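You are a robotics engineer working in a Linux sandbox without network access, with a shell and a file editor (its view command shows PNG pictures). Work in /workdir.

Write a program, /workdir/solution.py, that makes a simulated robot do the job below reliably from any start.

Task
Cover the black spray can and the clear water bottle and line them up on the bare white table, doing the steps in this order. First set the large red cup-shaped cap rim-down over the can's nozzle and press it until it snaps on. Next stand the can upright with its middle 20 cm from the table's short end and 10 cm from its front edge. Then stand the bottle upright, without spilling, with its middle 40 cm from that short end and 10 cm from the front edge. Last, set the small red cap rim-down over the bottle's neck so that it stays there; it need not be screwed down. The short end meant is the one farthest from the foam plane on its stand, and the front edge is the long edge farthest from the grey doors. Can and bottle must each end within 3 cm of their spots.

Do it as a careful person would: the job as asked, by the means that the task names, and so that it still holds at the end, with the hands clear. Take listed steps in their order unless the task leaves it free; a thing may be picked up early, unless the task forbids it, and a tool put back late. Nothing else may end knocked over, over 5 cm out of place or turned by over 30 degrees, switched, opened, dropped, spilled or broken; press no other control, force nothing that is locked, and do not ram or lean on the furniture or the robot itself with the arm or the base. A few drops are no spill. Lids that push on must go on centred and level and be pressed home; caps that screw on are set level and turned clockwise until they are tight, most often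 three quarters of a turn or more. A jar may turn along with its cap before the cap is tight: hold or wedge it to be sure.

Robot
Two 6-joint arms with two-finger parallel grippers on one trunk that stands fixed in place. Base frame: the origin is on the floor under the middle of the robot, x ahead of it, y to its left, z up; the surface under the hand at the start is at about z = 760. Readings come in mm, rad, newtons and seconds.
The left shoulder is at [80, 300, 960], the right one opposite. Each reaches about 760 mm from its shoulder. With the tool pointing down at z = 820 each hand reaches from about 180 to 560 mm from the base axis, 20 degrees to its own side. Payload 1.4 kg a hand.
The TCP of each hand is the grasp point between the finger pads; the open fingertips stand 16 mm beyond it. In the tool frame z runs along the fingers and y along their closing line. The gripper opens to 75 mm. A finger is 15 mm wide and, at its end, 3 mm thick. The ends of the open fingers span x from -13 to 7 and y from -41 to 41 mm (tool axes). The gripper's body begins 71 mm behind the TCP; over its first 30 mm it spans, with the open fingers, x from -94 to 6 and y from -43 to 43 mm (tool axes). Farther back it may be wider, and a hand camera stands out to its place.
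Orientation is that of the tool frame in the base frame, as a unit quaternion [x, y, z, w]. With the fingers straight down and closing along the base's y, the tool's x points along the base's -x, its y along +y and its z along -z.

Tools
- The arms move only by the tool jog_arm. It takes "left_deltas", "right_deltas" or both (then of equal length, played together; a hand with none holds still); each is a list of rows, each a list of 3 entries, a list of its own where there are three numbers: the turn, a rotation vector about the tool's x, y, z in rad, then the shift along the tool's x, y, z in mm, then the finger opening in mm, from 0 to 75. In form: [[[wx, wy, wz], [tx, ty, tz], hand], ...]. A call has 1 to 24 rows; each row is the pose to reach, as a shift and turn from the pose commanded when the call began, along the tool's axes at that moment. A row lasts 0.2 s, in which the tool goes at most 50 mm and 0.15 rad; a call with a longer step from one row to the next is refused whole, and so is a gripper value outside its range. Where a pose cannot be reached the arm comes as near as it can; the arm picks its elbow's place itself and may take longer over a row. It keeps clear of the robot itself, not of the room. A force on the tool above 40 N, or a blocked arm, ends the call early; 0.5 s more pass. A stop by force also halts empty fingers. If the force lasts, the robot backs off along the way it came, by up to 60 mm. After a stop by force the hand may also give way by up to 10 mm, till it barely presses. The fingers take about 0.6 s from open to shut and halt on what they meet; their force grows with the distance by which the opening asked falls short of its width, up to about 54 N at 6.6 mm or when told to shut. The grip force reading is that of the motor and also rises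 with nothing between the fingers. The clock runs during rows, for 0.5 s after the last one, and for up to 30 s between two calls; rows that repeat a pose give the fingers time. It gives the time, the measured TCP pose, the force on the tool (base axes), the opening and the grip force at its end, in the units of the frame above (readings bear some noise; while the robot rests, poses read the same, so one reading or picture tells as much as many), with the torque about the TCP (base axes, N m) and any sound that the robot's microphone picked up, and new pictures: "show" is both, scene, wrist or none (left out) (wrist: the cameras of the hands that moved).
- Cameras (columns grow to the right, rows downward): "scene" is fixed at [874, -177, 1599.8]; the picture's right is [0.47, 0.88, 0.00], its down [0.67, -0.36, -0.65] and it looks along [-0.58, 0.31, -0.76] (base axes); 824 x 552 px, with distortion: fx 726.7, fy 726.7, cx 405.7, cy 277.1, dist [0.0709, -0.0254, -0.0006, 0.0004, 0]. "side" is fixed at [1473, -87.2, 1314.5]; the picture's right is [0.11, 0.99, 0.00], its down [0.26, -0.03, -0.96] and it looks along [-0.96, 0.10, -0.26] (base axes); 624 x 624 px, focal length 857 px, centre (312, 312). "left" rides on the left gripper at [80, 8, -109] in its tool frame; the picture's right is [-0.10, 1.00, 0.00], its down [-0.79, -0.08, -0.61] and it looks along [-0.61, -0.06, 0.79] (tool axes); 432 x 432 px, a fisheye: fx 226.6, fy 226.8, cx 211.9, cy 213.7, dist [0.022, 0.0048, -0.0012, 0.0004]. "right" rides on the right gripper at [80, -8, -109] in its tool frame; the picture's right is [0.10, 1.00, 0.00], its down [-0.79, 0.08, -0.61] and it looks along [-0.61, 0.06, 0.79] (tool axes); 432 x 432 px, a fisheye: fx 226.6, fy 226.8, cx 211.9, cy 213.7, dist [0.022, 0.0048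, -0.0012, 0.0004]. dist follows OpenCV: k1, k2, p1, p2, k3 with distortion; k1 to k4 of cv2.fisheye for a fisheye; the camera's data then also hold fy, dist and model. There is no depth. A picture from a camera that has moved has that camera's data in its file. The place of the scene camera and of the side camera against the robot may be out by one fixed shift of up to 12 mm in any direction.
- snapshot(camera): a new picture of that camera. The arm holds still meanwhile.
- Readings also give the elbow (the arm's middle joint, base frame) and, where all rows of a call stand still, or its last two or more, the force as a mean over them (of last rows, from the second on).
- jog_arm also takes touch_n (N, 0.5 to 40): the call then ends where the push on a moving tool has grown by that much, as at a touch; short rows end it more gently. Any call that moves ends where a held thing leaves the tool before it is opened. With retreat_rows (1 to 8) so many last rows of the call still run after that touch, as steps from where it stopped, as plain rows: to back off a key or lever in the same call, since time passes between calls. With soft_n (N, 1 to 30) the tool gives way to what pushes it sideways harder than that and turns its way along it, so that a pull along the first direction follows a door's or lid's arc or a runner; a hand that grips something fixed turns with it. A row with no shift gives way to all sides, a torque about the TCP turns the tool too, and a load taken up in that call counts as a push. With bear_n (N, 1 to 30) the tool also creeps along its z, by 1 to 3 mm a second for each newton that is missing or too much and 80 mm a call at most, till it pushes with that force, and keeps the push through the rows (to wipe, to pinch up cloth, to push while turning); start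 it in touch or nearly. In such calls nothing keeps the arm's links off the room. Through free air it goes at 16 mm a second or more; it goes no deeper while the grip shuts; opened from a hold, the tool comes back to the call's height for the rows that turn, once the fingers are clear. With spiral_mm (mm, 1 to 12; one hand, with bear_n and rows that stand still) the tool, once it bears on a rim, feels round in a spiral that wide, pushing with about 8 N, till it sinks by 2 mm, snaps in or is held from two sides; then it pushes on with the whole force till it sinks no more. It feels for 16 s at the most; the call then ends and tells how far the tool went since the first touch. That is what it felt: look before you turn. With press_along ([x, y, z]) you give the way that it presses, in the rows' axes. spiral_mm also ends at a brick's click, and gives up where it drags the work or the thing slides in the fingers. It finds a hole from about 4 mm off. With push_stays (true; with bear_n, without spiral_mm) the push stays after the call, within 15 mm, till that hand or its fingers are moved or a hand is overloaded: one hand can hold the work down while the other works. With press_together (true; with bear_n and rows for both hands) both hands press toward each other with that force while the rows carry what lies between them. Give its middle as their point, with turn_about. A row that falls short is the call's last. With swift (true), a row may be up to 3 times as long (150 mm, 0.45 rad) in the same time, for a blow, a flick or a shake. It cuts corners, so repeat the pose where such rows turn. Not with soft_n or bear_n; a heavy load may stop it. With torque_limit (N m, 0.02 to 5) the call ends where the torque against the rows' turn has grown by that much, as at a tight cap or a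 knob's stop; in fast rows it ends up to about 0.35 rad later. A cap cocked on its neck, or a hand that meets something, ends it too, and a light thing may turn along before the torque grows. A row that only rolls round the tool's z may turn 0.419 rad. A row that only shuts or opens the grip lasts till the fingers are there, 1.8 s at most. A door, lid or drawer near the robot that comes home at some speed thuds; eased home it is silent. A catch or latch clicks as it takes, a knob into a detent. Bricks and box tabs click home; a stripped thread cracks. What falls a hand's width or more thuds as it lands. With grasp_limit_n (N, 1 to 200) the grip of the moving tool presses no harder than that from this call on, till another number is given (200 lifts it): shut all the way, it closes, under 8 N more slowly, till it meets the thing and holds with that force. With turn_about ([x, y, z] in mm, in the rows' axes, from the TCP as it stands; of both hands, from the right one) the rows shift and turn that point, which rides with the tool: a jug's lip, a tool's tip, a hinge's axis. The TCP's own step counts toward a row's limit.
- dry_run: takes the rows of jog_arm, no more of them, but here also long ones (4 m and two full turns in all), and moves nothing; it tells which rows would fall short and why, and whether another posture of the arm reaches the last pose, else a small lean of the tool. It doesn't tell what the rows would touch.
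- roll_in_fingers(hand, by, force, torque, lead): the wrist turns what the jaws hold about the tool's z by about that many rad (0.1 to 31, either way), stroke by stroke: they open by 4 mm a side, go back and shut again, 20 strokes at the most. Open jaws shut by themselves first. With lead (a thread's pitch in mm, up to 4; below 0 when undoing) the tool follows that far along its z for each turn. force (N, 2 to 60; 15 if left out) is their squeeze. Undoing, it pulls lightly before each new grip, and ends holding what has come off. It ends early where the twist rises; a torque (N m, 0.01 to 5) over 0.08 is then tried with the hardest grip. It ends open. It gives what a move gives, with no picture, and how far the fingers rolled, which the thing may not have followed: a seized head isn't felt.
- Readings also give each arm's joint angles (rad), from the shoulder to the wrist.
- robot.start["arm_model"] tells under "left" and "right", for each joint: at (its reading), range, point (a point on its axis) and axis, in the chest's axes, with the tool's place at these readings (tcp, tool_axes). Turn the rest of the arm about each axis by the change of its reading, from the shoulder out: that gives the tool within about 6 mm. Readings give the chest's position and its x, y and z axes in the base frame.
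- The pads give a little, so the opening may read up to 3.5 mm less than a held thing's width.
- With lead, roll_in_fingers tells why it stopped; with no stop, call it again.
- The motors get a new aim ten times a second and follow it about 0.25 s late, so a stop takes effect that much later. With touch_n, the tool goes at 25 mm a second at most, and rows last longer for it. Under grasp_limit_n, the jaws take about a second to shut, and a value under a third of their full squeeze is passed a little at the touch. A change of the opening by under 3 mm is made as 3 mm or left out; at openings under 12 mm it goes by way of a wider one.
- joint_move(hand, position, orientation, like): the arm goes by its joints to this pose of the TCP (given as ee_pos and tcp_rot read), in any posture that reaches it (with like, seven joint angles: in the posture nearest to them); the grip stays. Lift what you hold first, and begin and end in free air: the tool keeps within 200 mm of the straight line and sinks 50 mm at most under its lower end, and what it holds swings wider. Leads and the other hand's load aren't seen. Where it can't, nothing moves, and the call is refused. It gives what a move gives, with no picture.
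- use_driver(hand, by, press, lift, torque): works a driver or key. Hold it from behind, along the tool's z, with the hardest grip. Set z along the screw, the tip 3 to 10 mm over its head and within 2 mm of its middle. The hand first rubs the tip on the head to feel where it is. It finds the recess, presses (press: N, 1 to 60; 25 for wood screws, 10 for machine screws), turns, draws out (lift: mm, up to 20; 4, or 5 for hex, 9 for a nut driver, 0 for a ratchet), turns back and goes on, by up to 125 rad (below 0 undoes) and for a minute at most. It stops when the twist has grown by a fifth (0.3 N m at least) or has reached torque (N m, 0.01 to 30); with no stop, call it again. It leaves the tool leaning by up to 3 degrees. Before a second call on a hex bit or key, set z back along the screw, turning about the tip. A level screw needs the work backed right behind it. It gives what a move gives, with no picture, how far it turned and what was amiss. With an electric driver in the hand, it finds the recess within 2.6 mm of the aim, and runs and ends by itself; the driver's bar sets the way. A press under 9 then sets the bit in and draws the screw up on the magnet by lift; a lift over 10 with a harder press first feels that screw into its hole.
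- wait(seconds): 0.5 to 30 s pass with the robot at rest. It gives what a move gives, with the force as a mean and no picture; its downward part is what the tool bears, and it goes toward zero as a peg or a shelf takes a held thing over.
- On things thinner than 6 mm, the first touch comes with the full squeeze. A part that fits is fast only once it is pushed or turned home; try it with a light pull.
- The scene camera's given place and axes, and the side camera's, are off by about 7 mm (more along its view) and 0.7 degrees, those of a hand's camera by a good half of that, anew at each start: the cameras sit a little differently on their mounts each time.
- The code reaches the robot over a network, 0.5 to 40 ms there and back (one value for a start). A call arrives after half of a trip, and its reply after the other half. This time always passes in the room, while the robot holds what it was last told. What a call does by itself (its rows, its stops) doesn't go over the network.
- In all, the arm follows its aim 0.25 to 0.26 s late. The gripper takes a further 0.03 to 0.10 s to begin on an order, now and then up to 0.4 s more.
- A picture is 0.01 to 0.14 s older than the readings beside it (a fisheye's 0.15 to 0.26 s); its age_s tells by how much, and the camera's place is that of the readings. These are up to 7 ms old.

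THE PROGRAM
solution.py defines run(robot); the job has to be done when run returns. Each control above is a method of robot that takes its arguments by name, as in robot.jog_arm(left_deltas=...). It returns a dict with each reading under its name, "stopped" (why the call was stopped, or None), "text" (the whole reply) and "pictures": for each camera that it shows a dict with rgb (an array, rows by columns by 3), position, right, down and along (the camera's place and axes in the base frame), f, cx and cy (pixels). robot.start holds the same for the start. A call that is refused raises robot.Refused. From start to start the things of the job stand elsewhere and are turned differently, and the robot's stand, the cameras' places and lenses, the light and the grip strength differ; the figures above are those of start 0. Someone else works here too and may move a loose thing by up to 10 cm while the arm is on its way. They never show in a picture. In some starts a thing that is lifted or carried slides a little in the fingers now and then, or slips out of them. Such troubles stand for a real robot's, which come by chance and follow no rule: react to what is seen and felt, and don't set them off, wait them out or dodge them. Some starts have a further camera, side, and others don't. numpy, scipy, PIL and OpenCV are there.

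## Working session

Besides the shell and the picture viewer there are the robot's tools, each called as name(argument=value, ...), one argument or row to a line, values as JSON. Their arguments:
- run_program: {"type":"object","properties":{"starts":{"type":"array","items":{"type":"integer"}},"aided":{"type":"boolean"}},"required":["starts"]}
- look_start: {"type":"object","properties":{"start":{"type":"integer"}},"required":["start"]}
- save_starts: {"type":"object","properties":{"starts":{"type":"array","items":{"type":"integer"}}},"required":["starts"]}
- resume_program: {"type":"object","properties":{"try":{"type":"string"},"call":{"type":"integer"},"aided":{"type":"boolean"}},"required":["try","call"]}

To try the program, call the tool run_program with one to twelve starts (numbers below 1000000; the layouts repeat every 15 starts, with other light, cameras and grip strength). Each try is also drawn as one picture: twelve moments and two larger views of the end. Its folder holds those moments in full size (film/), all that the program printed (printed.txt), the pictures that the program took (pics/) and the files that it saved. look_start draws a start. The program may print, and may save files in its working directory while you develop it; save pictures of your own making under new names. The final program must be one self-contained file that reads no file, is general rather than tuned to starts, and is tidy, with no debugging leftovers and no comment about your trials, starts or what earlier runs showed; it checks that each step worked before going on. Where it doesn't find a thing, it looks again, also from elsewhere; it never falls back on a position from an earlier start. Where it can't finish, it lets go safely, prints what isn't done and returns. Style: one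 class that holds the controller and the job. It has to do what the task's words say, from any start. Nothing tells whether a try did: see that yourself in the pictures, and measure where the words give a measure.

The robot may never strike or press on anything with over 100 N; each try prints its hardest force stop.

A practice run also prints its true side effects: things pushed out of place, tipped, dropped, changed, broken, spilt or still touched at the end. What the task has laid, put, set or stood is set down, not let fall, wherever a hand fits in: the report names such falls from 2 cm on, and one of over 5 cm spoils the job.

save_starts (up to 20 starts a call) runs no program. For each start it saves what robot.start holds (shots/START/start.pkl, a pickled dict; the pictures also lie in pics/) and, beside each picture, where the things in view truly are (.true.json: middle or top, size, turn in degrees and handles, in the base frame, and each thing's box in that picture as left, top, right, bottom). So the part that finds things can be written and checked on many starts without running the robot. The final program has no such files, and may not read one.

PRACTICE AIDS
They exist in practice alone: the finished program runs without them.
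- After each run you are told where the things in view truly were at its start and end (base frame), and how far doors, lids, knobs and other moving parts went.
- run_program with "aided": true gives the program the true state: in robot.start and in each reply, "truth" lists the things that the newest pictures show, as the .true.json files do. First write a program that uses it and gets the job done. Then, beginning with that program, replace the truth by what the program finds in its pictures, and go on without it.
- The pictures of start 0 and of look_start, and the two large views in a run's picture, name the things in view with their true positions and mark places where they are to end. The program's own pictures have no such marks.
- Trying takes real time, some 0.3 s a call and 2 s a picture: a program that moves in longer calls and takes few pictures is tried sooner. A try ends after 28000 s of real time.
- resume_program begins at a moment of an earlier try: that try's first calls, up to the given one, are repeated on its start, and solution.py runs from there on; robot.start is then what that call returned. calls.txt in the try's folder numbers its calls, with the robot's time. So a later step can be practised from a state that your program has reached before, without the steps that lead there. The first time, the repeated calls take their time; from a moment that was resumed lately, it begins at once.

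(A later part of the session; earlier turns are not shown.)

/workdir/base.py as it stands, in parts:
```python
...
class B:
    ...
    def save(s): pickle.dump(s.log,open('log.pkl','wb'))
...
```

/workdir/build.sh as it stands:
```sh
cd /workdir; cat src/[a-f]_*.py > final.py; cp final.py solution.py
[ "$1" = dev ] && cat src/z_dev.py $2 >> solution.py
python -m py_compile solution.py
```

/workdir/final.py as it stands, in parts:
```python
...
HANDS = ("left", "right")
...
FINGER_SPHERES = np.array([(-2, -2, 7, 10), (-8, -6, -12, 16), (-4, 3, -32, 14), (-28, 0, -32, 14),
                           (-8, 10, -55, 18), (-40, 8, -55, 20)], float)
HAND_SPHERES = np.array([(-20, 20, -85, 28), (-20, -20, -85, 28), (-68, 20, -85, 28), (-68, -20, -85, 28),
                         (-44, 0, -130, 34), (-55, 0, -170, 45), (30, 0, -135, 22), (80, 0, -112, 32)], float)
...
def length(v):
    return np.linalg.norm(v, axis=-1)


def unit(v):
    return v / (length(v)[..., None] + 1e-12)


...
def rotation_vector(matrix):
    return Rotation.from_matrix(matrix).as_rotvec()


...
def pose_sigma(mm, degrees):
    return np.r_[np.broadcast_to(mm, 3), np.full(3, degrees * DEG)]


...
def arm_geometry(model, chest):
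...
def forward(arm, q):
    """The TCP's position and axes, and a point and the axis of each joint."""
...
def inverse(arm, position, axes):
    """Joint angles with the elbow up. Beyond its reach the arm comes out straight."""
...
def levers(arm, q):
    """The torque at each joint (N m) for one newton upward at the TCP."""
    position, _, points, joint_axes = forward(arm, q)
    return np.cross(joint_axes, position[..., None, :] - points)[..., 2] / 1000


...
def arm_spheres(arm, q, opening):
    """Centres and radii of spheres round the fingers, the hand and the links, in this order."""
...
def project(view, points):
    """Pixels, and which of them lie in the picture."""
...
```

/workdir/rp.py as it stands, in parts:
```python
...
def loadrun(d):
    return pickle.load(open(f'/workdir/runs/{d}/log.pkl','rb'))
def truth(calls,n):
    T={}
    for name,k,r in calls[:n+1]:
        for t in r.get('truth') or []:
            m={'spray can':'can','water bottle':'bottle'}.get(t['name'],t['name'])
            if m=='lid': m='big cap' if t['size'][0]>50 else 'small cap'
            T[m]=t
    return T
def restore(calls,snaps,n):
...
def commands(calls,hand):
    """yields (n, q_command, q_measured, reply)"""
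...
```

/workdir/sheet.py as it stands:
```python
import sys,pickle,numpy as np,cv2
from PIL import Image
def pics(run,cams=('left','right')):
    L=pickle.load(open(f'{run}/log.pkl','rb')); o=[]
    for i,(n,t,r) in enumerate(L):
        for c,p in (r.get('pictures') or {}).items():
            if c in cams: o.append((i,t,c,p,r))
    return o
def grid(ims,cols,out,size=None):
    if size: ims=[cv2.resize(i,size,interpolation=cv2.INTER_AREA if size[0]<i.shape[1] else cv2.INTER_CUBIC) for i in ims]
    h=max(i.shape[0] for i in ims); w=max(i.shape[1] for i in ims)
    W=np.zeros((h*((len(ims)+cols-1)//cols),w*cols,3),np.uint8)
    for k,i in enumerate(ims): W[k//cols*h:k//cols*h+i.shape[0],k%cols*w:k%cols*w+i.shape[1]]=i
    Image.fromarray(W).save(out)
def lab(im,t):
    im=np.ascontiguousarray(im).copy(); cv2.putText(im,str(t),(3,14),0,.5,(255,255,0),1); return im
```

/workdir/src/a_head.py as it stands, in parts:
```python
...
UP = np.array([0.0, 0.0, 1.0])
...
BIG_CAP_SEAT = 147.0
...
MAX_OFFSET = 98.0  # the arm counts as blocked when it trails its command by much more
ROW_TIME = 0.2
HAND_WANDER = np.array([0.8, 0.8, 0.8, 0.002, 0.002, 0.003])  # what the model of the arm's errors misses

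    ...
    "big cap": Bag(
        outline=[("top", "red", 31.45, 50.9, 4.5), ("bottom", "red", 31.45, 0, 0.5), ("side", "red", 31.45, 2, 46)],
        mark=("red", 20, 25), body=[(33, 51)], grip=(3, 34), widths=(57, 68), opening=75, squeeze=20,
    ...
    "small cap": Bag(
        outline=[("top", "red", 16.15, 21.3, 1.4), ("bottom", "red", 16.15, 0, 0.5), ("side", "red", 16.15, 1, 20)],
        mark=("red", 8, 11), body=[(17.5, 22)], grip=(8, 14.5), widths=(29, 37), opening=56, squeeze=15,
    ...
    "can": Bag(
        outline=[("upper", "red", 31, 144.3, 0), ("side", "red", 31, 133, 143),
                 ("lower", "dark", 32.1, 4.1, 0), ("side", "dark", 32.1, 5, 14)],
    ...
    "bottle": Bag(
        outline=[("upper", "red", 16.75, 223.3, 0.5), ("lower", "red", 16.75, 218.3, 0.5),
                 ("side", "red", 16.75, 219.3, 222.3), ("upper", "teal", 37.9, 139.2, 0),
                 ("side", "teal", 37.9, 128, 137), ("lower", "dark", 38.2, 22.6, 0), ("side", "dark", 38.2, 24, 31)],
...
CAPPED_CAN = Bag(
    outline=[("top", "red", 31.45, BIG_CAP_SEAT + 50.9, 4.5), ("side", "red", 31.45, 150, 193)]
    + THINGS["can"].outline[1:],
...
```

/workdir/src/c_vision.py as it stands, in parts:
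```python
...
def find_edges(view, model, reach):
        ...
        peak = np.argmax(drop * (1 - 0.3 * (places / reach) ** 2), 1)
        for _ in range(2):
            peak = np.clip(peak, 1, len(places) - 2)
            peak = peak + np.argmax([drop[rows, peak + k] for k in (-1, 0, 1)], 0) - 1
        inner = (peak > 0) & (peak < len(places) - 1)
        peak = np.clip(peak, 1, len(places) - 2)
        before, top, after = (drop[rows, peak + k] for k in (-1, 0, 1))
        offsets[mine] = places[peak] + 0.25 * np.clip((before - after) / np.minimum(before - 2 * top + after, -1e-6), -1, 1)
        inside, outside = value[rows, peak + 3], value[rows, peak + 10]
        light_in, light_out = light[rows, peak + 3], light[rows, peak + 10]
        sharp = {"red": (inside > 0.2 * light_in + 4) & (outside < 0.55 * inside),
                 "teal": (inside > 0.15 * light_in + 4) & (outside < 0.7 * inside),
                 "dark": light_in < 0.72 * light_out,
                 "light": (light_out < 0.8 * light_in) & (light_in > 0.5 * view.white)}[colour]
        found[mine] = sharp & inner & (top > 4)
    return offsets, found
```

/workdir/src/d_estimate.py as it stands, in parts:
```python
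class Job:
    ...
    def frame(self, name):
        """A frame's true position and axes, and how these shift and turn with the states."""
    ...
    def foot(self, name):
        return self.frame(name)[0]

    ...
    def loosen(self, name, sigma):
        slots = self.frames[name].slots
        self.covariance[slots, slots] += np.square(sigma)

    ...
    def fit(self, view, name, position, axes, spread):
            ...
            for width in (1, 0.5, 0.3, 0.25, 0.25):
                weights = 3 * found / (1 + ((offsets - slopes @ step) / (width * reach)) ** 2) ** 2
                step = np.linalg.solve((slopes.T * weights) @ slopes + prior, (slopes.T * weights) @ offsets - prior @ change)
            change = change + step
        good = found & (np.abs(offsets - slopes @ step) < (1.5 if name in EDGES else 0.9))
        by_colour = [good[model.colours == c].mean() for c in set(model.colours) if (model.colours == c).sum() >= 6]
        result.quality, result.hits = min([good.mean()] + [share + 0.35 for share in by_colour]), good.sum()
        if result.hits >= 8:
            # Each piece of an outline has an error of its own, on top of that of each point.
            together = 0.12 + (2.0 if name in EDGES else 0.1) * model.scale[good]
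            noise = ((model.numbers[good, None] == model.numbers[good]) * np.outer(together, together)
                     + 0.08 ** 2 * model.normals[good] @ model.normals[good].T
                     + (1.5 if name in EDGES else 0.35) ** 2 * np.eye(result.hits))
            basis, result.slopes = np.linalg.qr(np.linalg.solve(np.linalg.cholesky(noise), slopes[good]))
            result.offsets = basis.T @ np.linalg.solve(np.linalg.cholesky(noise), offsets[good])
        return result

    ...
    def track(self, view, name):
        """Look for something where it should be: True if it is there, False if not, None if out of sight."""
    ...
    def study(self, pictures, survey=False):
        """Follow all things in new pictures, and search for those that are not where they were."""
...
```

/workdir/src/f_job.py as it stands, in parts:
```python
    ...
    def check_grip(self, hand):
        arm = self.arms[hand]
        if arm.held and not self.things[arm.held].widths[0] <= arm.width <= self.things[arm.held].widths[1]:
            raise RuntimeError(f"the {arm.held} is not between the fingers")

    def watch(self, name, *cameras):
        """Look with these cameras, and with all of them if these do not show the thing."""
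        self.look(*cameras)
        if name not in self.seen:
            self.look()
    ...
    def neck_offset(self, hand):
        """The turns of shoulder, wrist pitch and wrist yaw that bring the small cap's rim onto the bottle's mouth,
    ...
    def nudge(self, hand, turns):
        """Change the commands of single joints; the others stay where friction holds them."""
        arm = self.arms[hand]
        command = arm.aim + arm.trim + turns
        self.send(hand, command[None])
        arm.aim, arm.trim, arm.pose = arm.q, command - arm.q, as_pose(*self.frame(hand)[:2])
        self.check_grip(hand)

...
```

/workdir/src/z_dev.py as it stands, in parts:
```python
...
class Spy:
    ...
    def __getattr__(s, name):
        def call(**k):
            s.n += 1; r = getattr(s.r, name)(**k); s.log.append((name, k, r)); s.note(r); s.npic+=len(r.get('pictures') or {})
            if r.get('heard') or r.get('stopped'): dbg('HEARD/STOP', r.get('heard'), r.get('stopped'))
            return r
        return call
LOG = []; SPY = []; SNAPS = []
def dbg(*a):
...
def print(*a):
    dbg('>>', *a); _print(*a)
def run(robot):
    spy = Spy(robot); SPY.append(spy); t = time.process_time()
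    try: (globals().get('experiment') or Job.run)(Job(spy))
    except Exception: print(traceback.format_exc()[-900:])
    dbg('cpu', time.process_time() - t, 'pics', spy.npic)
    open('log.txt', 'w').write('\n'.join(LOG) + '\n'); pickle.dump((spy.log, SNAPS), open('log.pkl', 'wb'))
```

```bash
cd /workdir && python - <<'EOF'
import re
def sub(f,a,b,c=1):
    s=open(f).read(); assert s.count(a)>=1,(f,a); open(f,'w').write(s.replace(a,b) if c==0 else s.replace(a,b,c))
h='src/a_head.py'
sub(h,'''[("top", "red", 31.45, 50.9, 4.5), ("bottom", "red", 31.45, 0, 0.5), ("side", "red", 31.45, 2, 46)]''','''[("top", "red", 32.1, 51.5, 4.5), ("bottom", "red", 32.1, 0, 0.5), ("side", "red", 32.1, 2, 46)]''')
sub(h,'''[("top", "red", 16.15, 21.3, 1.4), ("bottom", "red", 16.15, 0, 0.5), ("side", "red", 16.15, 1, 20)]''','''[("top", "red", 17, 22.4, 1.4), ("bottom", "red", 17, 0, 0.5), ("side", "red", 17, 1, 20)]''')
sub(h,'''("upper", "red", 31, 144.3, 0), ("side", "red", 31, 133, 143)''','''("upper", "red", 31.9, 144.8, 0), ("side", "red", 31.9, 133, 143)''')
sub(h,'''[("upper", "red", 16.75, 223.3, 0.5), ("lower", "red", 16.75, 218.3, 0.5),
                 ("side", "red", 16.75, 219.3, 222.3)''','''[("upper", "red", 17.4, 223.1, 0.5), ("lower", "red", 17.4, 218.3, 0.5),
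                 ("side", "red", 17.4, 219.3, 222.3)''')
sub(h,'''("top", "red", 31.45, BIG_CAP_SEAT + 50.9, 4.5), ("side", "red", 31.45, 150, 193)''','''("top", "red", 32.1, BIG_CAP_SEAT + 51.5, 4.5), ("side", "red", 32.1, 150, 193)''')
sub(h,'ROW_TIME = 0.2','ROW_TIME = 0.2\nRED_BLUR = 0.45  # px by which blur eats into a red outline')
sub('src/c_vision.py','''        inside, outside = value[rows''','''        offsets[mine] += RED_BLUR * (colour == "red")
        inside, outside = value[rows''')
d='src/d_estimate.py'
sub(d,'''                     + 0.08 ** 2 * model.normals[good] @ model.normals[good].T
''','''                     + 0.08 ** 2 * model.normals[good] @ model.normals[good].T
                     + 0.35 ** 2 * (model.colours[good, None] == model.colours[good])
''')
sub(d,'''# Each piece of an outline has an error of its own, on top of that of each point.''','''# Each colour and each piece of an outline has an error of its own, on top of that of each point.''')
f='src/f_job.py'
sub(f,'''        arm = self.arms[hand]
        for _ in range(5):
            drop = self.neck_offset(hand)[2] - height
            if drop < 0.8 or arm.trim[1] > 0.02:
                break
            self.nudge(hand, np.eye(6)[1] * max(drop / 1000 / -levers(arm, arm.q)[1] + 0.006 - arm.trim[1], 0.003))''','''        arm = self.arms[hand]
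        most = max(arm.trim[1], 0.01) + 0.012
        for _ in range(5):
            drop = self.neck_offset(hand)[2] - height
            if drop < 0.8 or arm.trim[1] > most:
                break
            turn = drop / 1000 / -levers(arm, arm.q)[1]
            self.nudge(hand, np.eye(6)[1] * (turn + max(0.007 - arm.trim[1], 0)))''')
z='src/z_dev.py'
sub(z,'''            s.n += 1; r =''','''            if s.n > LIMIT: raise KeyboardInterrupt
            s.n += 1; r =''')
sub(z,'LOG = []','LIMIT = 420; LOG = []')
sub(z,'''    except Exception: print(traceback.format_exc()[-900:])''','''    except Exception: print(traceback.format_exc()[-900:])
    except KeyboardInterrupt: print('LIMIT')''')
EOF
sh build.sh dev
cat > t4.py <<'EOF'
# re-run the estimator over a logged run (same motions)
exec(open('rp.py').read())
calls,snaps=loadrun(sys.argv[1])
for n0 in map(int,sys.argv[2:]):
    j,n=restore(calls,snaps,n0); T=truth(calls,n)
    pics={}
    k=[s for s in snaps if s[0]==n][0]
    for name,_,r in calls[n-len(k[1])+1:n+1]: pics.update(r['pictures'])
    j.loosen('small cap',pose_sigma(5,2)); j.study(pics)
    p,R,_=j.frame('small cap'); print(n,p+11*R[:,2]-T['small cap']['centre'],j.foot('bottle')+121*UP-T['bottle']['centre'])
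    for v in j.views:
        if v.name=='right':
            j.loosen('small cap',pose_sigma(5,2)); j.track(v,'small cap'); p,R,_=j.frame('small cap'); print('    own only',p+11*R[:,2]-T['small cap']['centre'])
EOF
python t4.py 013_start0 157 187 208 220 442 456 482
```

```text
157 [-0.59 -1.2  -0.14] [-0.62 -0.48 -0.2 ]
    own only [-1.   -1.69  0.1 ]
187 [-0.62 -0.63 -0.35] [-0.62 -0.41 -0.21]
    own only [-1.25 -1.4   0.05]
208 [-1.1  -1.54 -0.23] [-0.54 -0.52 -0.27]
    own only [-1.8  -2.35  0.13]
220 [-0.95 -1.54 -0.22] [-0.38 -0.44 -0.28]
    own only [-0.72 -1.3  -0.24]
442 [-0.94 -0.26 -1.23] [-1.09 -0.48 -0.38]
    own only [ 0.09  0.97 -1.88]
456 [-1.21 -0.79  0.07] [-1.06 -0.43 -0.43]
    own only [-0.45  0.06 -0.44]
482 [-1.41 -1.   -1.  ] [-1.12 -0.47 -0.42]
    own only [-1.09 -0.66 -1.1 ]
```

```bash
cd /workdir && rm -rf runs/013_start0/pics
```

```text
(no output)
```

run_program(
  starts=[0,4,11],
  aided=true,
)

```text
start 0: the program ran to its end; ended at 239 s after 219 calls; force stops 0; side effects: none; picture: runs/014_start0/film.png
truly, at the start (base frame, mm): spray can middle [506.0, 103.0, 849.0], turned 165.0 degrees; work table top [825.0, -513.0, 760.0], turned -90.0 degrees; water bottle middle [610.0, 18.0, 881.0], turned 0.0 degrees; lid middle [420.0, -61.0, 771.0], turned -90.0 degrees; lid middle [460.0, 329.0, 786.0], turned -90.0 degrees; glue spreader middle [560.0, -71.0, 762.0], turned -94.0 degrees; tablet leg middle [636.0, -489.0, 806.0], turned to -0.1 degrees (shut -45.0, open 0.0); tablet middle [636.0, -528.0, 826.0], turned 0.0 degrees
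truly, at the end (base frame, mm): spray can middle [356.0, 203.0, 849.0], turned 169.0 degrees; work table top [825.0, -513.0, 760.0], turned -90.0 degrees; water bottle middle [359.0, 3.0, 881.0], turned -16.0 degrees; lid middle [359.0, 3.0, 998.0], turned -122.0 degrees; lid middle [356.0, 203.0, 933.0], turned -119.0 degrees; glue spreader middle [560.0, -71.0, 762.0], turned -94.0 degrees
truly, parts that move: tablet leg turns from -45 (shut) to 0 (open) degrees: -0.1 at the start, -0.1 to -0.1 on the way, -0.1 at the end
Done.

start 4: the program ran to its end; ended at 355 s after 302 calls; force stops 0; side effects: none; picture: runs/014_start4/film.png
truly, at the start (base frame, mm): spray can middle [650.0, 66.0, 849.0], turned -85.0 degrees; work table top [825.0, -563.0, 760.0], turned -90.0 degrees; water bottle middle [710.0, -66.0, 881.0], turned 129.0 degrees; lid middle [596.0, -190.0, 771.0], turned -90.0 degrees; lid middle [636.0, 200.0, 786.0], turned -90.0 degrees; tablet wake button middle [539.0, -584.0, 830.0], slid to -0.0 (shut 0.0, open 2.0); tablet leg middle [636.0, -539.0, 806.0], turned to -0.1 degrees (shut -45.0, open 0.0); tablet middle [636.0, -578.0, 826.0], turned 0.0 degrees; glue spreader middle [736.0, -200.0, 762.0], turned -94.0 degrees
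truly, at the end (base frame, mm): spray can middle [355.0, 153.0, 849.0], turned -88.0 degrees; work table top [825.0, -563.0, 760.0], turned -90.0 degrees; water bottle middle [357.0, -53.0, 881.0], turned 163.0 degrees; lid middle [357.0, -53.0, 998.0], turned -62.0 degrees; lid middle [355.0, 153.0, 933.0], turned -92.0 degrees
truly, parts that move: tablet wake button slides from 0 (shut) to 2 (open) mm: -0 at the start, -0 to -0 on the way, -0 at the end; tablet leg turns from -45 (shut) to 0 (open) degrees: -0.1 at the start, -0.1 to -0.1 on the way, -0.1 at the end
Starting this step again: the right arm was stopped: stopped in row 3 (right hand): the arm was blocked; the commanded pose is now the measured one
Starting this step again: the right arm was stopped: stopped in row 3 (right hand): the arm was blocked; the commanded pose is now the measured one
Done.

start 11: the program ran to its end; ended at 16 s after 46 calls; force stops 0; side effects: none; picture: runs/014_start11/film.png
truly, at the start (base frame, mm): spray can middle [373.0, 253.0, 849.0], turned -96.0 degrees; work table top [825.0, -563.0, 760.0], turned -90.0 degrees; water bottle middle [493.0, 75.0, 881.0], turned 165.0 degrees; lid middle [420.0, -80.0, 771.0], turned -90.0 degrees; lid middle [460.0, 310.0, 786.0], turned -90.0 degrees; glue spreader middle [560.0, -90.0, 762.0], turned -94.0 degrees; tablet leg middle [636.0, -539.0, 806.0], turned to -0.1 degrees (shut -45.0, open 0.0); tablet middle [636.0, -578.0, 826.0], turned 0.0 degrees
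truly, at the end (base frame, mm): spray can middle [373.0, 253.0, 849.0], turned -96.0 degrees; work table top [825.0, -563.0, 760.0], turned -90.0 degrees; water bottle middle [493.0, 75.0, 881.0], turned 165.0 degrees; lid middle [420.0, -80.0, 771.0], turned -90.0 degrees; lid middle [460.0, 310.0, 786.0], turned -90.0 degrees; glue spreader middle [560.0, -90.0, 762.0], turned -94.0 degrees; tablet wake button middle [539.0, -584.0, 830.0], slid to -0.0 (shut 0.0, open 2.0); tablet leg middle [636.0, -539.0, 806.0], turned to -0.1 degrees (shut -45.0, open 0.0); tablet middle [636.0, -578.0, 826.0], turned 0.0 degrees
truly, parts that move: tablet leg turns from -45 (shut) to 0 (open) degrees: -0.1 at the start, -0.1 to -0.1 on the way, -0.1 at the end; tablet wake button slides from 0 (shut) to 2 (open) mm: -0 at the start, -0 to -0 on the way, -0 at the end
Starting this step again: 75.1 is not a number from 0 to 75
Starting this step again: 75.1 is not a number from 0 to 75
Starting this step again: 75.1 is not a number from 0 to 75
Starting this step again: row 1 steps farther than a row can; nothing moved
Starting this step again: row 1 steps farther than a row can; nothing moved
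Starting this step again: row 1 steps farther than a row can; nothing moved
Starting this step again: row 1 steps farther than a row can; nothing moved
Starting this step again: row 1 steps farther than a row can; nothing moved
Starting this step again: row 1 steps farther than a row can; nothing moved
Starting this step again: row 1 steps farther than a row can; nothing moved
Starting this step again: row 1 steps farther than a row can; nothing moved
Starting this step again: row 1 steps farther than a row can; nothing moved
Starting this step again: row 1 steps farther than a row can; nothing moved
Starting this step again: row 1 steps farther than a row can; nothing moved
Starting this step again: row 1 steps farther than a row can; nothing moved
Starting this step again: row 1 steps farther than a row can; nothing moved
Not done: press the big cap onto the can; stand the can on its spot; stand the bottle on its spot; set the small cap on the bottle
```

```bash
cd /workdir && ls runs | tail -4
```

```text
013_start0
014_start0
014_start11
014_start4
```

```bash
cd /workdir && sed -n '/PICK small/,$p' runs/014_start0/log.txt | cut -c1-170; echo; cat runs/014_start4/log.txt | cut -c1-170
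```

```text
142   160 PICK small cap right [419. -67. 780.  79.   0.  45.] -> [ 354.   -3. 1008.   45.    0.   45.] cost 3.70
144   165   look ri sma can? bot
150   171   look ri sma can? bot
157   179   look ri sma can? botT2
162   186 picked w 34.00 miss [-2.2  1.  -1.5]
165   187   look ri+sc sma<z7.8 t1.6>[-0.2 -1.   0.8]T1 can bot
169   196   look ri sma<z261.1 t5.7>[ 2.6  3.3 -3. ]T1 can bot
170   198 observer [ 324.  123. 1108.  -25.   -0.   55.]
174   198   look sc+si+le+ri sma<z262.9 t4.6>[-0.6  0.  -1.2]T1 can bot
177   202   lowering 4 1.11 9.31
178   204   lowered 4 1.25 3.39
181   207   centred 0.28 2.33
183   207   look le+ri sma<z245.4 t4.1>[-0.2  0.8 -1.7]T3 can bot
187   212   centred 0.14 -0.18
189   212   look le+ri sma<z243.2 t1.5>[ 0.3 -0.4 -1.8]T3 can bot
191   214   centred 0.30 0.16
193   214   look le+ri sma<z243.0 t4.0>[ 0.4  0.8 -2.1]T3 can bot
198   220   centred 0.25 -1.55
200   220   look le+ri sma<z241.7 t2.8>[-0.2  0.3 -1.3]T3 can bot
200   220   lowering -5 1.26 -1.34
202   222   lowered -5 1.80 -10.88
204   222   look le+ri sma<z232.2 t4.0>[ 0.2  0.5 -1.8]T2 can bot
208   229   press -1.50 off [ 0.4 -0.5 -0.6]
209   230 RELEASE small cap [358.9   2.5 987.7] felt -0.39
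213   234   look le+ri sma<z227.0 t0.5> can bot
219   239   look sc+si+le+ri sma<z227.2 t0.3> can bot
219   239 >> Done.
219   239 cpu 18.27 pics 75

  0     0   find big cap True [634.5 198.6 760. ]
  0     0   find small cap True [ 594.5 -191.2  760. ]
  0     0   find can True [651.   65.2 760.1]
  0     0   find bottle True [711.1 -67.1 760.1]
  0     0   find front edge True [259.7 -80.1 760. ]
  0     0   find short end True [669.9 348.8 760. ]
  0     0   look sc+ri+le+si big sma can bot
  8    11   look sc+si+le+ri big sma can bot
  8    11 MAKE WAY ['can', 'big cap', 'bottle', 'small cap']
  8    11 PICK can left [650.  65. 890. -22.   0.  60.] -> [440. 189. 890. -16.   0.  60.] cost 3.22
 10    17   look le big sma can bot
 13    20   look le big sma can bot
 16    23   look le big? sma? can bot
 18    26 picked w 65.00 miss [1.  0.4 0.8]
 22    31   settle [650.  66. 905. -22.   0.  60.] miss 2.89 load 4.07
 24    31   look le+sc big? sma can<z10.5 t0.2>[-1.3  0.2  1. ] bot
 25    35   settle [545. 127. 905. -19.  -0.  60.] miss 2.56 load 4.07
 27    35   look le+sc big sma can<z12.3 t0.3>[-1.1 -0.3  0.8]T1 bot
 28    38   settle [440. 189. 905. -16.  -0.  60.] miss 3.28 load 4.07
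 30    38   look le+sc big sma can<z15.0 t0.3>[-1.3  0.4 -0.5] bot
 32    41   settle [440. 189. 901. -16.  -0.  60.] miss 2.43 load 3.81
 33    41   look le big sma can<z12.3 t0.5>[-1.1  0.2 -0.2] bot
 35    43   settle [440. 189. 895. -16.  -0.  60.] miss 0.46 load 3.92
 36    45 RELEASE can [438.2 189.5 759.7] felt -0.08
 39    49   look le big sma can bot
 44    52   look sc+si+le+ri big sma can bot
 44    52 PICK big cap left [635. 200. 797. -25.   0.  25.] -> [437. 191. 944. -16.   0.  25.] cost 2.96
 47    58   look le big sma can? bot
 53    64   look le big sma can? bot
 56    67   look le big[ 1.8 -2.7 -0.9] sma can? bot
 58    71 picked w 60.20 miss [-0.3  0.7  0.3]
 61    72   look le+sc big<z6.0 t2.9>[ 1.3  0.4 -1.6]T1 sma can bot
 65    80   look le big<z198.6 t7.9>[-1.1  0.4 -2.1]T4 sma can bot?
 68    84   look le big<z186.8 t9.8>[-0.7  0.7 -0.1]T10 sma can bot?
 71    88   look le big<z165.0 t0.3>[-1.3  0.2  0.5]T1 sma can bot?
 79    97   settle [437. 191. 950. -16.  -0.  24.] miss 2.44 load 0.00
 80    97   look le big<z155.5 t0.2>[-1.4  0.8  1. ] sma can bot?
 88   106   settle [437. 191. 948. -16.   0.  24.] miss 1.47 load 0.00
 89   107   press -3.00 off [0.1 0.1 1.9]
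 90   109   press -7.00 off [ 0.2 -0.1  1.9]
 91   110   press -11.00 off [-0.2 -0.4  1.9]
 92   112 HEARD/STOP snap None
 92   112   press -14.00 off [-0.9 -0.5  0.9]
 93   114 RELEASE big cap [437.3 190.4 907.7] felt 0.20
100   120   look sc+si+le+ri sma can bot
100   120 PICK can left [438. 191. 938. -16.   0.  30.] -> [358. 150. 938. -27.   0.  30.] cost 0.95
102   122   look le sma can bot
104   124   look le sma can bot?
106   126   look le sma can bot?
108   129 picked w 65.00 miss [ 0.3  0.7 -0. ]
111   132   settle [438. 191. 952. -16.   0.  30.] miss 3.71 load 3.69
113   132   look le+sc sma can<z9.9 t0.4>[-0.2  0.3  0.4] bot
114   135   settle [358. 150. 952. -27.   0.  30.] miss 2.27 load 3.69
116   135   look le+sc sma can<z12.0 t0.2>[0.5 0.4 0.5] bot
117   137   settle [358. 150. 948. -27.   0.  30.] miss 1.44 load 3.69
118   137   look le sma? can<z9.1 t0.4>[-0.8  0.4  0.6] bot
119   138   settle [359. 150. 941. -27.   0.  30.] miss 1.39 load 3.69
120   140 RELEASE can [355.1 152.8 760.3] felt 1.43
123   143   look le sma? can bot
128   145   look sc+si+le+ri sma can bot
128   145 PICK bottle right [710. -67. 995.  20.   0.  75.] -> [359. -51. 995.  55.   0.  75.] cost 5.09
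130   150   look ri sma? can? bot
133   153   look ri sma? can? bot
138   159   look ri sma? can? bot
141   162 picked w 27.40 miss [ 0.3  0.8 -0.9]
143   167 HEARD/STOP None stopped in row 3 (right hand): the arm was blocked; the commanded pose is now the measured one
144   168 >> Starting this step again: the right arm was stopped: stopped in row 3 (right hand): the arm was blocked; the commanded pose is now the measured one
152   177   settle [ 706.  -68. 1004.   20.    0.   75.] miss 9.44 load 2.86
153   177   look ri sma? can? bot<z1.0 t0.6>[-0.2  1.4  0.5]
161   188   settle [707. -69. 998.  20.   0.  74.] miss 4.19 load 6.76
162   191 RELEASE bottle [705.2 -69.9 760.1] felt 0.20
169   199   look sc+si+le+ri sma can bot
169   199 PICK bottle right [705. -69. 995.  20.   0.  70.] -> [360. -51. 995.  55.   0.  70.] cost 4.75
171   204   look ri sma? can? bot
173   206   look ri sma? can? bot
177   210   look ri sma? can? bot
179   213 picked w 27.60 miss [-0.2  1.1  0.5]
182   219 HEARD/STOP None stopped in row 3 (right hand): the arm was blocked; the commanded pose is now the measured one
183   219 >> Starting this step again: the right arm was stopped: stopped in row 3 (right hand): the arm was blocked; the commanded pose is now the measured one
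191   230   settle [ 693.  -72. 1006.   20.    0.   70.] miss 9.27 load 4.84
192   230   look ri sma? can? bot<z1.5 t1.6>[0.2 0.  0.9]T1
200   239   settle [693. -74. 999.  20.   0.  70.] miss 3.39 load 6.52
201   242 RELEASE bottle [693.1 -73.8 760.7] felt -0.18
208   250   look sc+si+le+ri sma can bot
208   250 PICK bottle right [694. -73. 995.  20.   0.  70.] -> [360. -51. 995.  55.   0.  70.] cost 4.23
210   254   look ri sma? can? bot
213   257   look ri sma? can? bot
216   260   look ri sma? can? bot
219   264 picked w 27.60 miss [-0.5  0.1  1.3]
225   273   settle [ 693.  -73. 1010.   20.   -0.   70.] miss 0.35 load 6.83
227   273   look ri+sc sma can bot<z13.8 t0.8>[-0.4 -1.   1.3]T1
228   276   settle [ 583.  -66. 1010.   31.    0.   70.] miss 4.35 load 6.83
230   276   look ri+sc sma can bot<z9.3 t0.6>[ 0.4  0.1 -0.2]T1
231   279   settle [ 471.  -59. 1010.   43.    0.   70.] miss 2.42 load 6.83
233   279   look ri+sc sma can bot<z11.8 t0.3>[-0.6  0.8 -0.7]
234   283   settle [ 360.  -51. 1010.   55.    0.   70.] miss 1.91 load 6.83
236   283   look ri+sc sma can bot<z14.6 t0.5>[-0.8  0.1 -1.9]T1
237   284   settle [ 360.  -51. 1006.   55.    0.   70.] miss 2.68 load 6.83
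238   284   look ri sma? can bot<z12.1 t0.4>[-0.8  0.8 -1.4]T1
241   288   settle [ 360.  -51. 1000.   55.    0.   70.] miss 1.12 load 7.13
242   290 RELEASE bottle [360.6 -52.5 758.4] felt 0.23
245   294   look ri sma? can bot
250   297   look sc+si+le+ri sma can bot
250   297 PICK small cap right [ 592. -191.  781.   12.    0.   30.] -> [ 354.  -55. 1009.   40.    0.   30.] cost 0.61
252   302   look ri sma can? bot?
257   307   look ri sma can? bot?
260   310   look ri sma can? bot?
263   315 picked w 33.60 miss [ 3.1  0.4 -0.3]
266   316   look ri+sc sma<z1.0 t3.2>[ 0.5  0.2 -1. ]T2 can bot?
270   325   look ri sma<z262.1 t0.3>[ 0.4  0.4 -1.9]T1 can bot
271   329 observer [ 299.   38. 1078.  -60.   -0.   65.]
275   329   look sc+si+le+ri sma<z262.9 t0.4>[-0.5 -0.4 -1.1]T1 can bot
277   332   lowering 4 1.23 9.41
278   333   lowered 4 0.90 3.47
280   335   centred 0.06 2.25
282   335   look le+ri sma<z245.4 t0.5>[-0.2 -0.4 -0.6] can bot
282   335   lowering -5 0.39 2.51
285   338   lowered -5 1.15 -9.70
287   338   look le+ri sma<z233.1 t2.8>[ 0.2 -0.7 -0.9]T2 can bot
291   344   press -1.50 off [-0.2 -0.5 -0.8]
292   345 RELEASE small cap [357.2 -53.1 987.1] felt -0.14
296   349   look le+ri sma<z226.9 t0.6> can bot
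302   355   look sc+si+le+ri sma<z227.1 t0.2> can bot
302   355 >> Done.
302   355 cpu 22.58 pics 98
```

View /workdir/runs/014_start4/film.png

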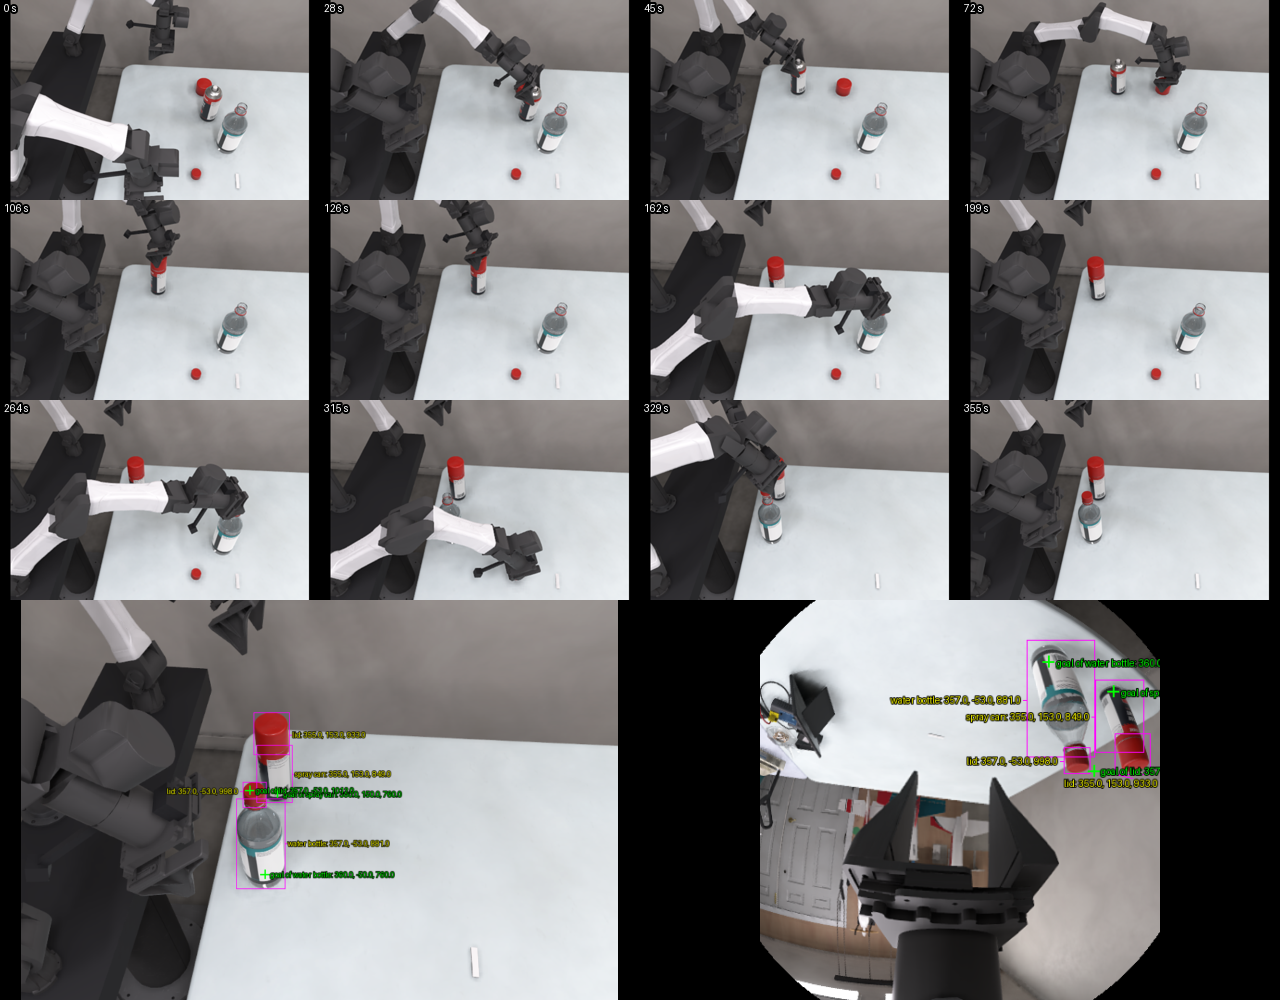

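```bash
cd /workdir && cat > t3.py <<'EOF'
exec(open('rp.py').read())
calls,snaps=loadrun('014_start4')
st=calls[0][2]; arm=arm_geometry(st['arm_model']['right'],np.array(st['chest position']))
np.set_printoptions(precision=1,suppress=True,linewidth=190,formatter={'float':'{:6.1f}'.format})
for n,c,q,r in commands(calls,'right'):
    if 140<n<153 or 178<n<192 or 218<n<229:
        (pc,Rc,_,_),(p,R,_,_)=forward(arm,c),forward(arm,q)
        print(n,len(calls[n][1].get('right_deltas',[])),'off %.1f %.3f'%(length(pc-p),length(rotation_vector(Rc@R.T))),'lag',(c-q)*1e3,'p',p,'pc',pc,r['right_ft_force'],'S' if r['stopped'] else '')
EOF
python t3.py
```

```text
141 3 off 5.7 0.013 lag [   1.5    7.8   -2.3    6.2    3.9    6.9] p [ 724.8  -63.0  978.4] pc [ 724.7  -63.8  972.8] [0.5, -0.7, 0.6] 
142 14 off 101.0 0.249 lag [  -0.7  -65.4  -55.2 -127.8    2.6    4.2] p [ 726.0  -63.8  982.4] pc [ 736.7  -59.3 1082.8] [-1.1, -1.5, -8.7] 
143 3 off 103.7 0.261 lag [  -1.0  -56.4  -70.7 -133.7    0.1   -4.3] p [ 723.7  -64.2  978.9] pc [ 737.1  -58.6 1081.6] [-4.3, -2.7, -2.1] S
144 0 off 0.2 0.003 lag [   0.7    0.8   -2.2    1.1    3.4    0.7] p [ 723.6  -64.3  978.7] pc [ 723.7  -64.2  978.9] [-1.7, -0.6, -0.9] 
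145 4 off 12.0 0.016 lag [   2.7  -23.8    9.9   -1.1    6.9   -0.9] p [ 721.1  -65.4  978.6] pc [ 719.7  -66.6  990.4] [6.8, 1.6, -0.9] 
146 3 off 17.8 0.025 lag [   2.0  -24.3   -5.4    6.0    8.9   -1.9] p [ 719.5  -67.3  979.2] pc [ 718.7  -67.4  997.0] [8.1, 1.9, -1.2] 
147 3 off 23.2 0.036 lag [   2.3  -28.9   -8.7    2.5   10.1   -3.7] p [ 719.0  -67.1  979.4] pc [ 718.8  -66.9 1002.6] [1.7, 0.6, -4.3] 
148 3 off 30.1 0.055 lag [   0.9  -32.9  -12.2   -9.5    7.2   -5.5] p [ 718.3  -67.7  979.5] pc [ 719.4  -66.5 1009.6] [4.5, 1.6, -3.7] 
149 3 off 38.7 0.077 lag [   1.3  -35.0  -22.6  -19.1    9.1   -3.6] p [ 717.7  -67.4  979.7] pc [ 720.7  -65.5 1018.2] [0.9, 0.3, -5.3] 
150 3 off 47.0 0.099 lag [  -1.4  -37.9  -30.5  -30.5    4.8   -4.2] p [ 718.0  -68.4  980.1] pc [ 722.3  -64.9 1026.8] [1.1, 0.6, -5.7] 
151 3 off 55.6 0.129 lag [  -0.5  -43.5  -27.8  -57.6    5.3   -3.7] p [ 717.2  -67.2  980.5] pc [ 723.7  -63.5 1035.6] [-3.4, -1.0, -6.0] 
152 4 off 67.1 0.167 lag [   0.1  -50.8  -25.0  -91.1    3.6   -1.9] p [ 716.8  -66.6  980.8] pc [ 725.8  -62.9 1047.2] [-1.3, -1.1, -5.5] 
179 3 off 4.5 0.008 lag [   1.5    3.2    8.8   -8.5    5.8    6.8] p [ 717.1  -65.7  980.2] pc [ 717.4  -66.0  975.7] [-3.1, -1.3, -0.2] 
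180 14 off 99.2 0.246 lag [  -1.2  -60.5  -68.0 -117.5   -0.6    4.2] p [ 718.7  -65.7  985.2] pc [ 731.1  -60.8 1083.5] [3.9, 1.5, -9.7] 
181 3 off 99.6 0.248 lag [  -2.4  -66.0  -57.3 -124.9   -1.8    2.2] p [ 718.8  -65.3  985.0] pc [ 730.7  -59.8 1083.8] [1.8, -0.3, -8.1] 
182 3 off 111.1 0.286 lag [  -3.3  -71.9  -60.6 -153.3   -3.8   -0.0] p [ 714.2  -67.3  981.8] pc [ 729.0  -60.4 1091.6] [-11.5, -4.3, -3.0] S
183 0 off 1.1 0.003 lag [   0.2    6.3  -12.8    4.5    1.5   -0.7] p [ 713.4  -67.7  981.2] pc [ 714.2  -67.3  981.8] [-7.8, -3.0, -2.0] 
184 4 off 12.3 0.019 lag [  -0.2   -2.4  -29.2   12.9    0.1    0.0] p [ 704.2  -71.5  981.0] pc [ 706.0  -70.7  993.2] [-3.0, -2.0, -2.9] 
185 3 off 16.9 0.040 lag [  -0.7   -5.8  -22.3  -12.3    0.9    0.3] p [ 702.6  -72.4  980.9] pc [ 706.6  -70.4  997.2] [-7.8, -3.2, -4.4] 
186 4 off 28.0 0.075 lag [   0.4  -16.2  -17.5  -41.2    2.9    1.0] p [ 703.0  -71.4  981.1] pc [ 709.8  -68.9 1008.1] [-6.1, -2.1, -5.4] 
187 4 off 40.1 0.113 lag [   0.4  -28.6  -10.2  -73.8    2.2    2.1] p [ 703.4  -71.3  981.5] pc [ 712.8  -68.1 1020.3] [-3.3, -1.3, -3.4] 
188 5 off 53.0 0.151 lag [  -0.9  -39.0   -9.1 -102.9    1.2    2.0] p [ 703.8  -72.1  982.0] pc [ 715.4  -67.4 1033.6] [1.5, -0.1, -3.4] 
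189 5 off 66.0 0.177 lag [   0.2  -44.9  -27.0 -104.5    1.7    5.0] p [ 704.7  -70.5  982.1] pc [ 717.4  -66.2 1046.7] [1.8, -0.7, -4.5] 
190 3 off 74.8 0.190 lag [   1.5  -46.6  -47.5  -95.7    3.0    6.7] p [ 704.9  -70.1  982.0] pc [ 718.2  -66.4 1055.5] [-5.5, -1.5, -7.5] 
191 3 off 80.6 0.215 lag [   1.8  -57.9  -28.8 -127.9    4.9    8.3] p [ 704.3  -71.0  983.3] pc [ 718.5  -67.0 1062.5] [-6.3, -1.7, -8.5] 
219 3 off 5.8 0.011 lag [   0.4   15.7  -14.7    9.4    2.5    4.1] p [ 705.6  -71.2  980.8] pc [ 706.5  -70.9  975.1] [-3.4, 0.0, 0.5] 
220 14 off 91.8 0.241 lag [   0.3  -56.2  -50.8 -134.2   -0.8    2.3] p [ 706.5  -70.0  988.7] pc [ 721.5  -65.3 1079.1] [1.8, -0.1, -6.4] 
221 3 off 93.9 0.246 lag [  -2.2  -65.9  -38.3 -141.8   -5.1    3.0] p [ 706.9  -70.7  988.8] pc [ 720.6  -65.4 1081.5] [2.1, 0.7, -7.0] 
222 3 off 99.9 0.251 lag [  -1.8  -72.8  -45.6 -132.6   -0.8    2.4] p [ 707.4  -71.2  988.7] pc [ 719.5  -65.9 1087.7] [-0.2, -0.5, -7.2] 
223 3 off 100.7 0.251 lag [  -0.8  -71.5  -51.7 -127.7    0.1    2.9] p [ 706.4  -70.6  993.6] pc [ 718.1  -66.1 1093.5] [2.7, -1.0, -7.4] 
224 3 off 102.9 0.254 lag [  -0.4  -73.9  -54.1 -125.6    2.4    2.2] p [ 706.5  -71.1  993.5] pc [ 717.8  -66.6 1095.7] [2.5, 0.8, -8.2] 
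225 3 off 101.9 0.258 lag [  -1.4  -77.1  -40.1 -141.1   -2.7    0.1] p [ 706.1  -71.1  997.3] pc [ 717.4  -66.7 1098.5] [3.7, 1.3, -7.9] 
228 12 off 82.8 0.239 lag [  -2.3  -61.0  -34.9 -141.4   13.7    3.6] p [ 595.1  -65.1  992.7] pc [ 609.9  -55.9 1073.6] [5.4, 1.9, -6.7] 
```

```bash
cd /workdir && cat >> rp.py <<'EOF'
def spheres(j,v,hand,half=130,z=3,off=(-30,0,-70)):
    p,R,_=j.frame(hand); arm=j.arms[hand]; cs,rs=arm_spheres(arm,inverse(arm,p,R),arm.width)
    c=project(v,(p+R@off)[None])[0][0].round().astype(int); x0,y0=c-half
    im=cv2.warpAffine((255*(v.rgb/255.)**.6).astype(np.uint8),np.array([[z,0,(-x0+.5)*z-.5],[0,z,(-y0+.5)*z-.5]],float),(int(2*half*z),int(2*half*z)),flags=cv2.INTER_CUBIC)
    mask=np.zeros(im.shape[:2],np.uint8)
    for ce,r in zip(cs,rs):
        d=ce-v.position; D=length(d); a=unit(np.cross(d,[.1,.2,1])); b=unit(np.cross(d,a)); t=np.linspace(0,6.28,30)[:,None]
        if D<r*1.2: continue
        ring=ce-d*r*r/D/D+r*np.sqrt(1-r*r/D/D)*(np.cos(t)*a+np.sin(t)*b)
        cv2.fillPoly(mask,[((project(v,ring)[0]-[x0,y0]+.5)*z).astype(np.int32)],255)
    cv2.drawContours(im,cv2.findContours(mask,cv2.RETR_LIST,cv2.CHAIN_APPROX_NONE)[0],-1,(0,255,0),1)
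    for q in project(v,p+np.array(list(product((-94,6),(-43,43),(-71,-101))))@R.T)[0]: cv2.circle(im,tuple(((q-[x0,y0]+.5)*z).astype(int)),3,(255,0,255),-1)
    return im
EOF
cat > t5.py <<'EOF'
exec(open('rp.py').read())
ims=[]
for run,n,cam,hand in (('014_start0',174,'left','right'),('014_start0',174,'side','right'),('014_start0',174,'scene','right'),('014_start0',165,'scene','right'),('014_start4',275,'left','right'),('014_start4',275,'right','left'),('014_start4',275,'side','left'),('014_start4',230,'scene','right')):
    calls,snaps=loadrun(run); j,n=restore(calls,snaps,n); v=[v for v in j.views if v.name==cam][0]
    ims.append(spheres(j,v,hand,130,1.7))
grid(ims,4,'v/a.png')
EOF
python t5.py
```

```text
(no output)
```

View /workdir/v/a.png

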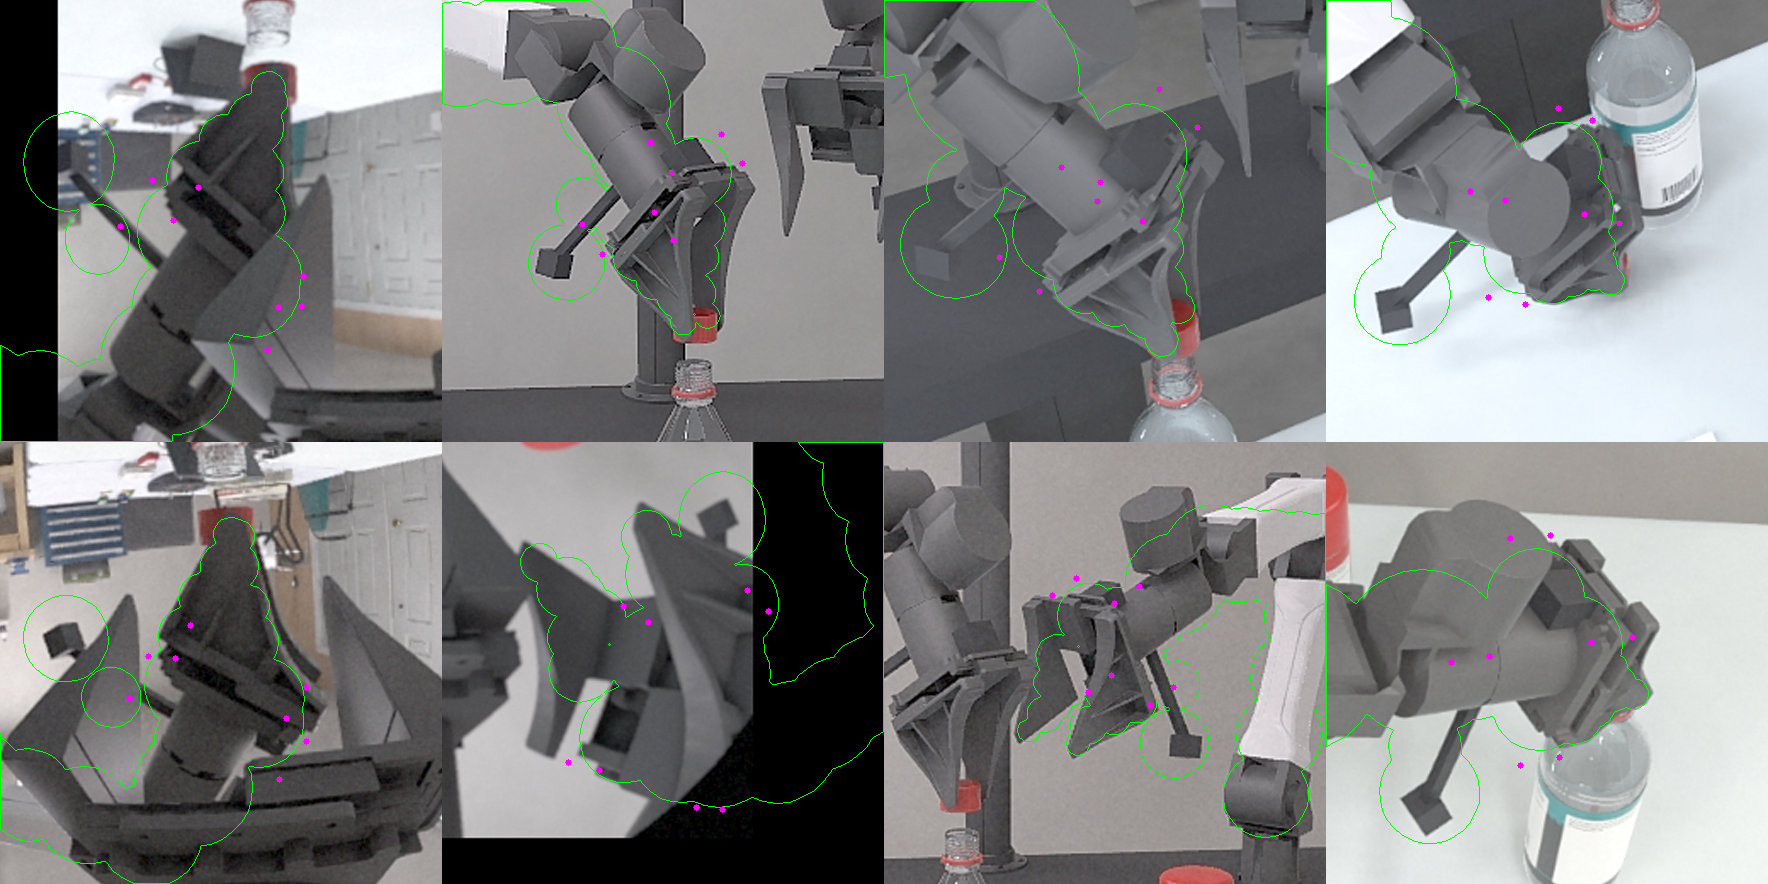

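```bash
cd /workdir && cat > carve.py <<'EOF'
exec(open('rp.py').read())
xs,ys,zs=np.arange(-140,111,4),np.arange(-92,93,4),np.arange(-260,25,4)
G=np.stack(np.meshgrid(xs,ys,zs,indexing='ij'),-1).reshape(-1,3).astype(float)
res={}
for run in sys.argv[1:]:
    calls,snaps=loadrun(run)
    for s in snaps[1:]:
        j,n=restore(calls,snaps,s[0])
        for v in j.views:
            L=v.layers['light']; bright=(cv2.erode(L,np.ones((3,3)))>0.5*v.white).astype(np.float32)
            for h in HANDS:
                w=j.arms[h].width; key=75 if w>73 else 56 if abs(w-56)<2 else 31 if w<36 else None
                if key is None: continue
                p,R,_=j.frame(h); px,ok=project(v,p+(G*[1,1 if h=='left' else -1,1])@R.T)
                if ok.sum()<100: continue
                b=np.zeros(len(G),bool); ii=px[ok].round().astype(int); b[ok]=bright[ii[:,1],ii[:,0]]>0
                res[key]=res.get(key,0)+b
ims=[]
for key in (75,56,31):
    V=(res[key]<3).reshape(len(xs),len(ys),len(zs)); np.save(f'v/hull{key}.npy',V)
    for z in (0,-20,-40,-56,-68,-80,-100,-130,-170,-200):
        im=np.repeat((V[:,:,np.argmin(abs(zs-z))]*120).astype(np.uint8)[...,None],3,2); im=cv2.resize(im,None,fx=4,fy=4,interpolation=0)
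        fs=FINGER_SPHERES+[0,key/2,0,0]
        for x,y,zz,r in np.vstack([fs,fs*[1,-1,1,1],HAND_SPHERES]):
            if r>abs(zz-z): cv2.circle(im,(int(y+94),int(x+142)),int(np.sqrt(r*r-(zz-z)**2)),(0,255,0),1)
        for k in (-100,-50,0,50): im[k+142,::4]=(255,0,255)
        for k in (-50,0,50): im[::4,k+94]=(255,0,255)
        ims.append(lab(im,f'{key} z{z}'))
grid(ims,10,'v/a.png')
EOF
python carve.py 014_start0 014_start4 013_start0
```

```text
(no output)
```

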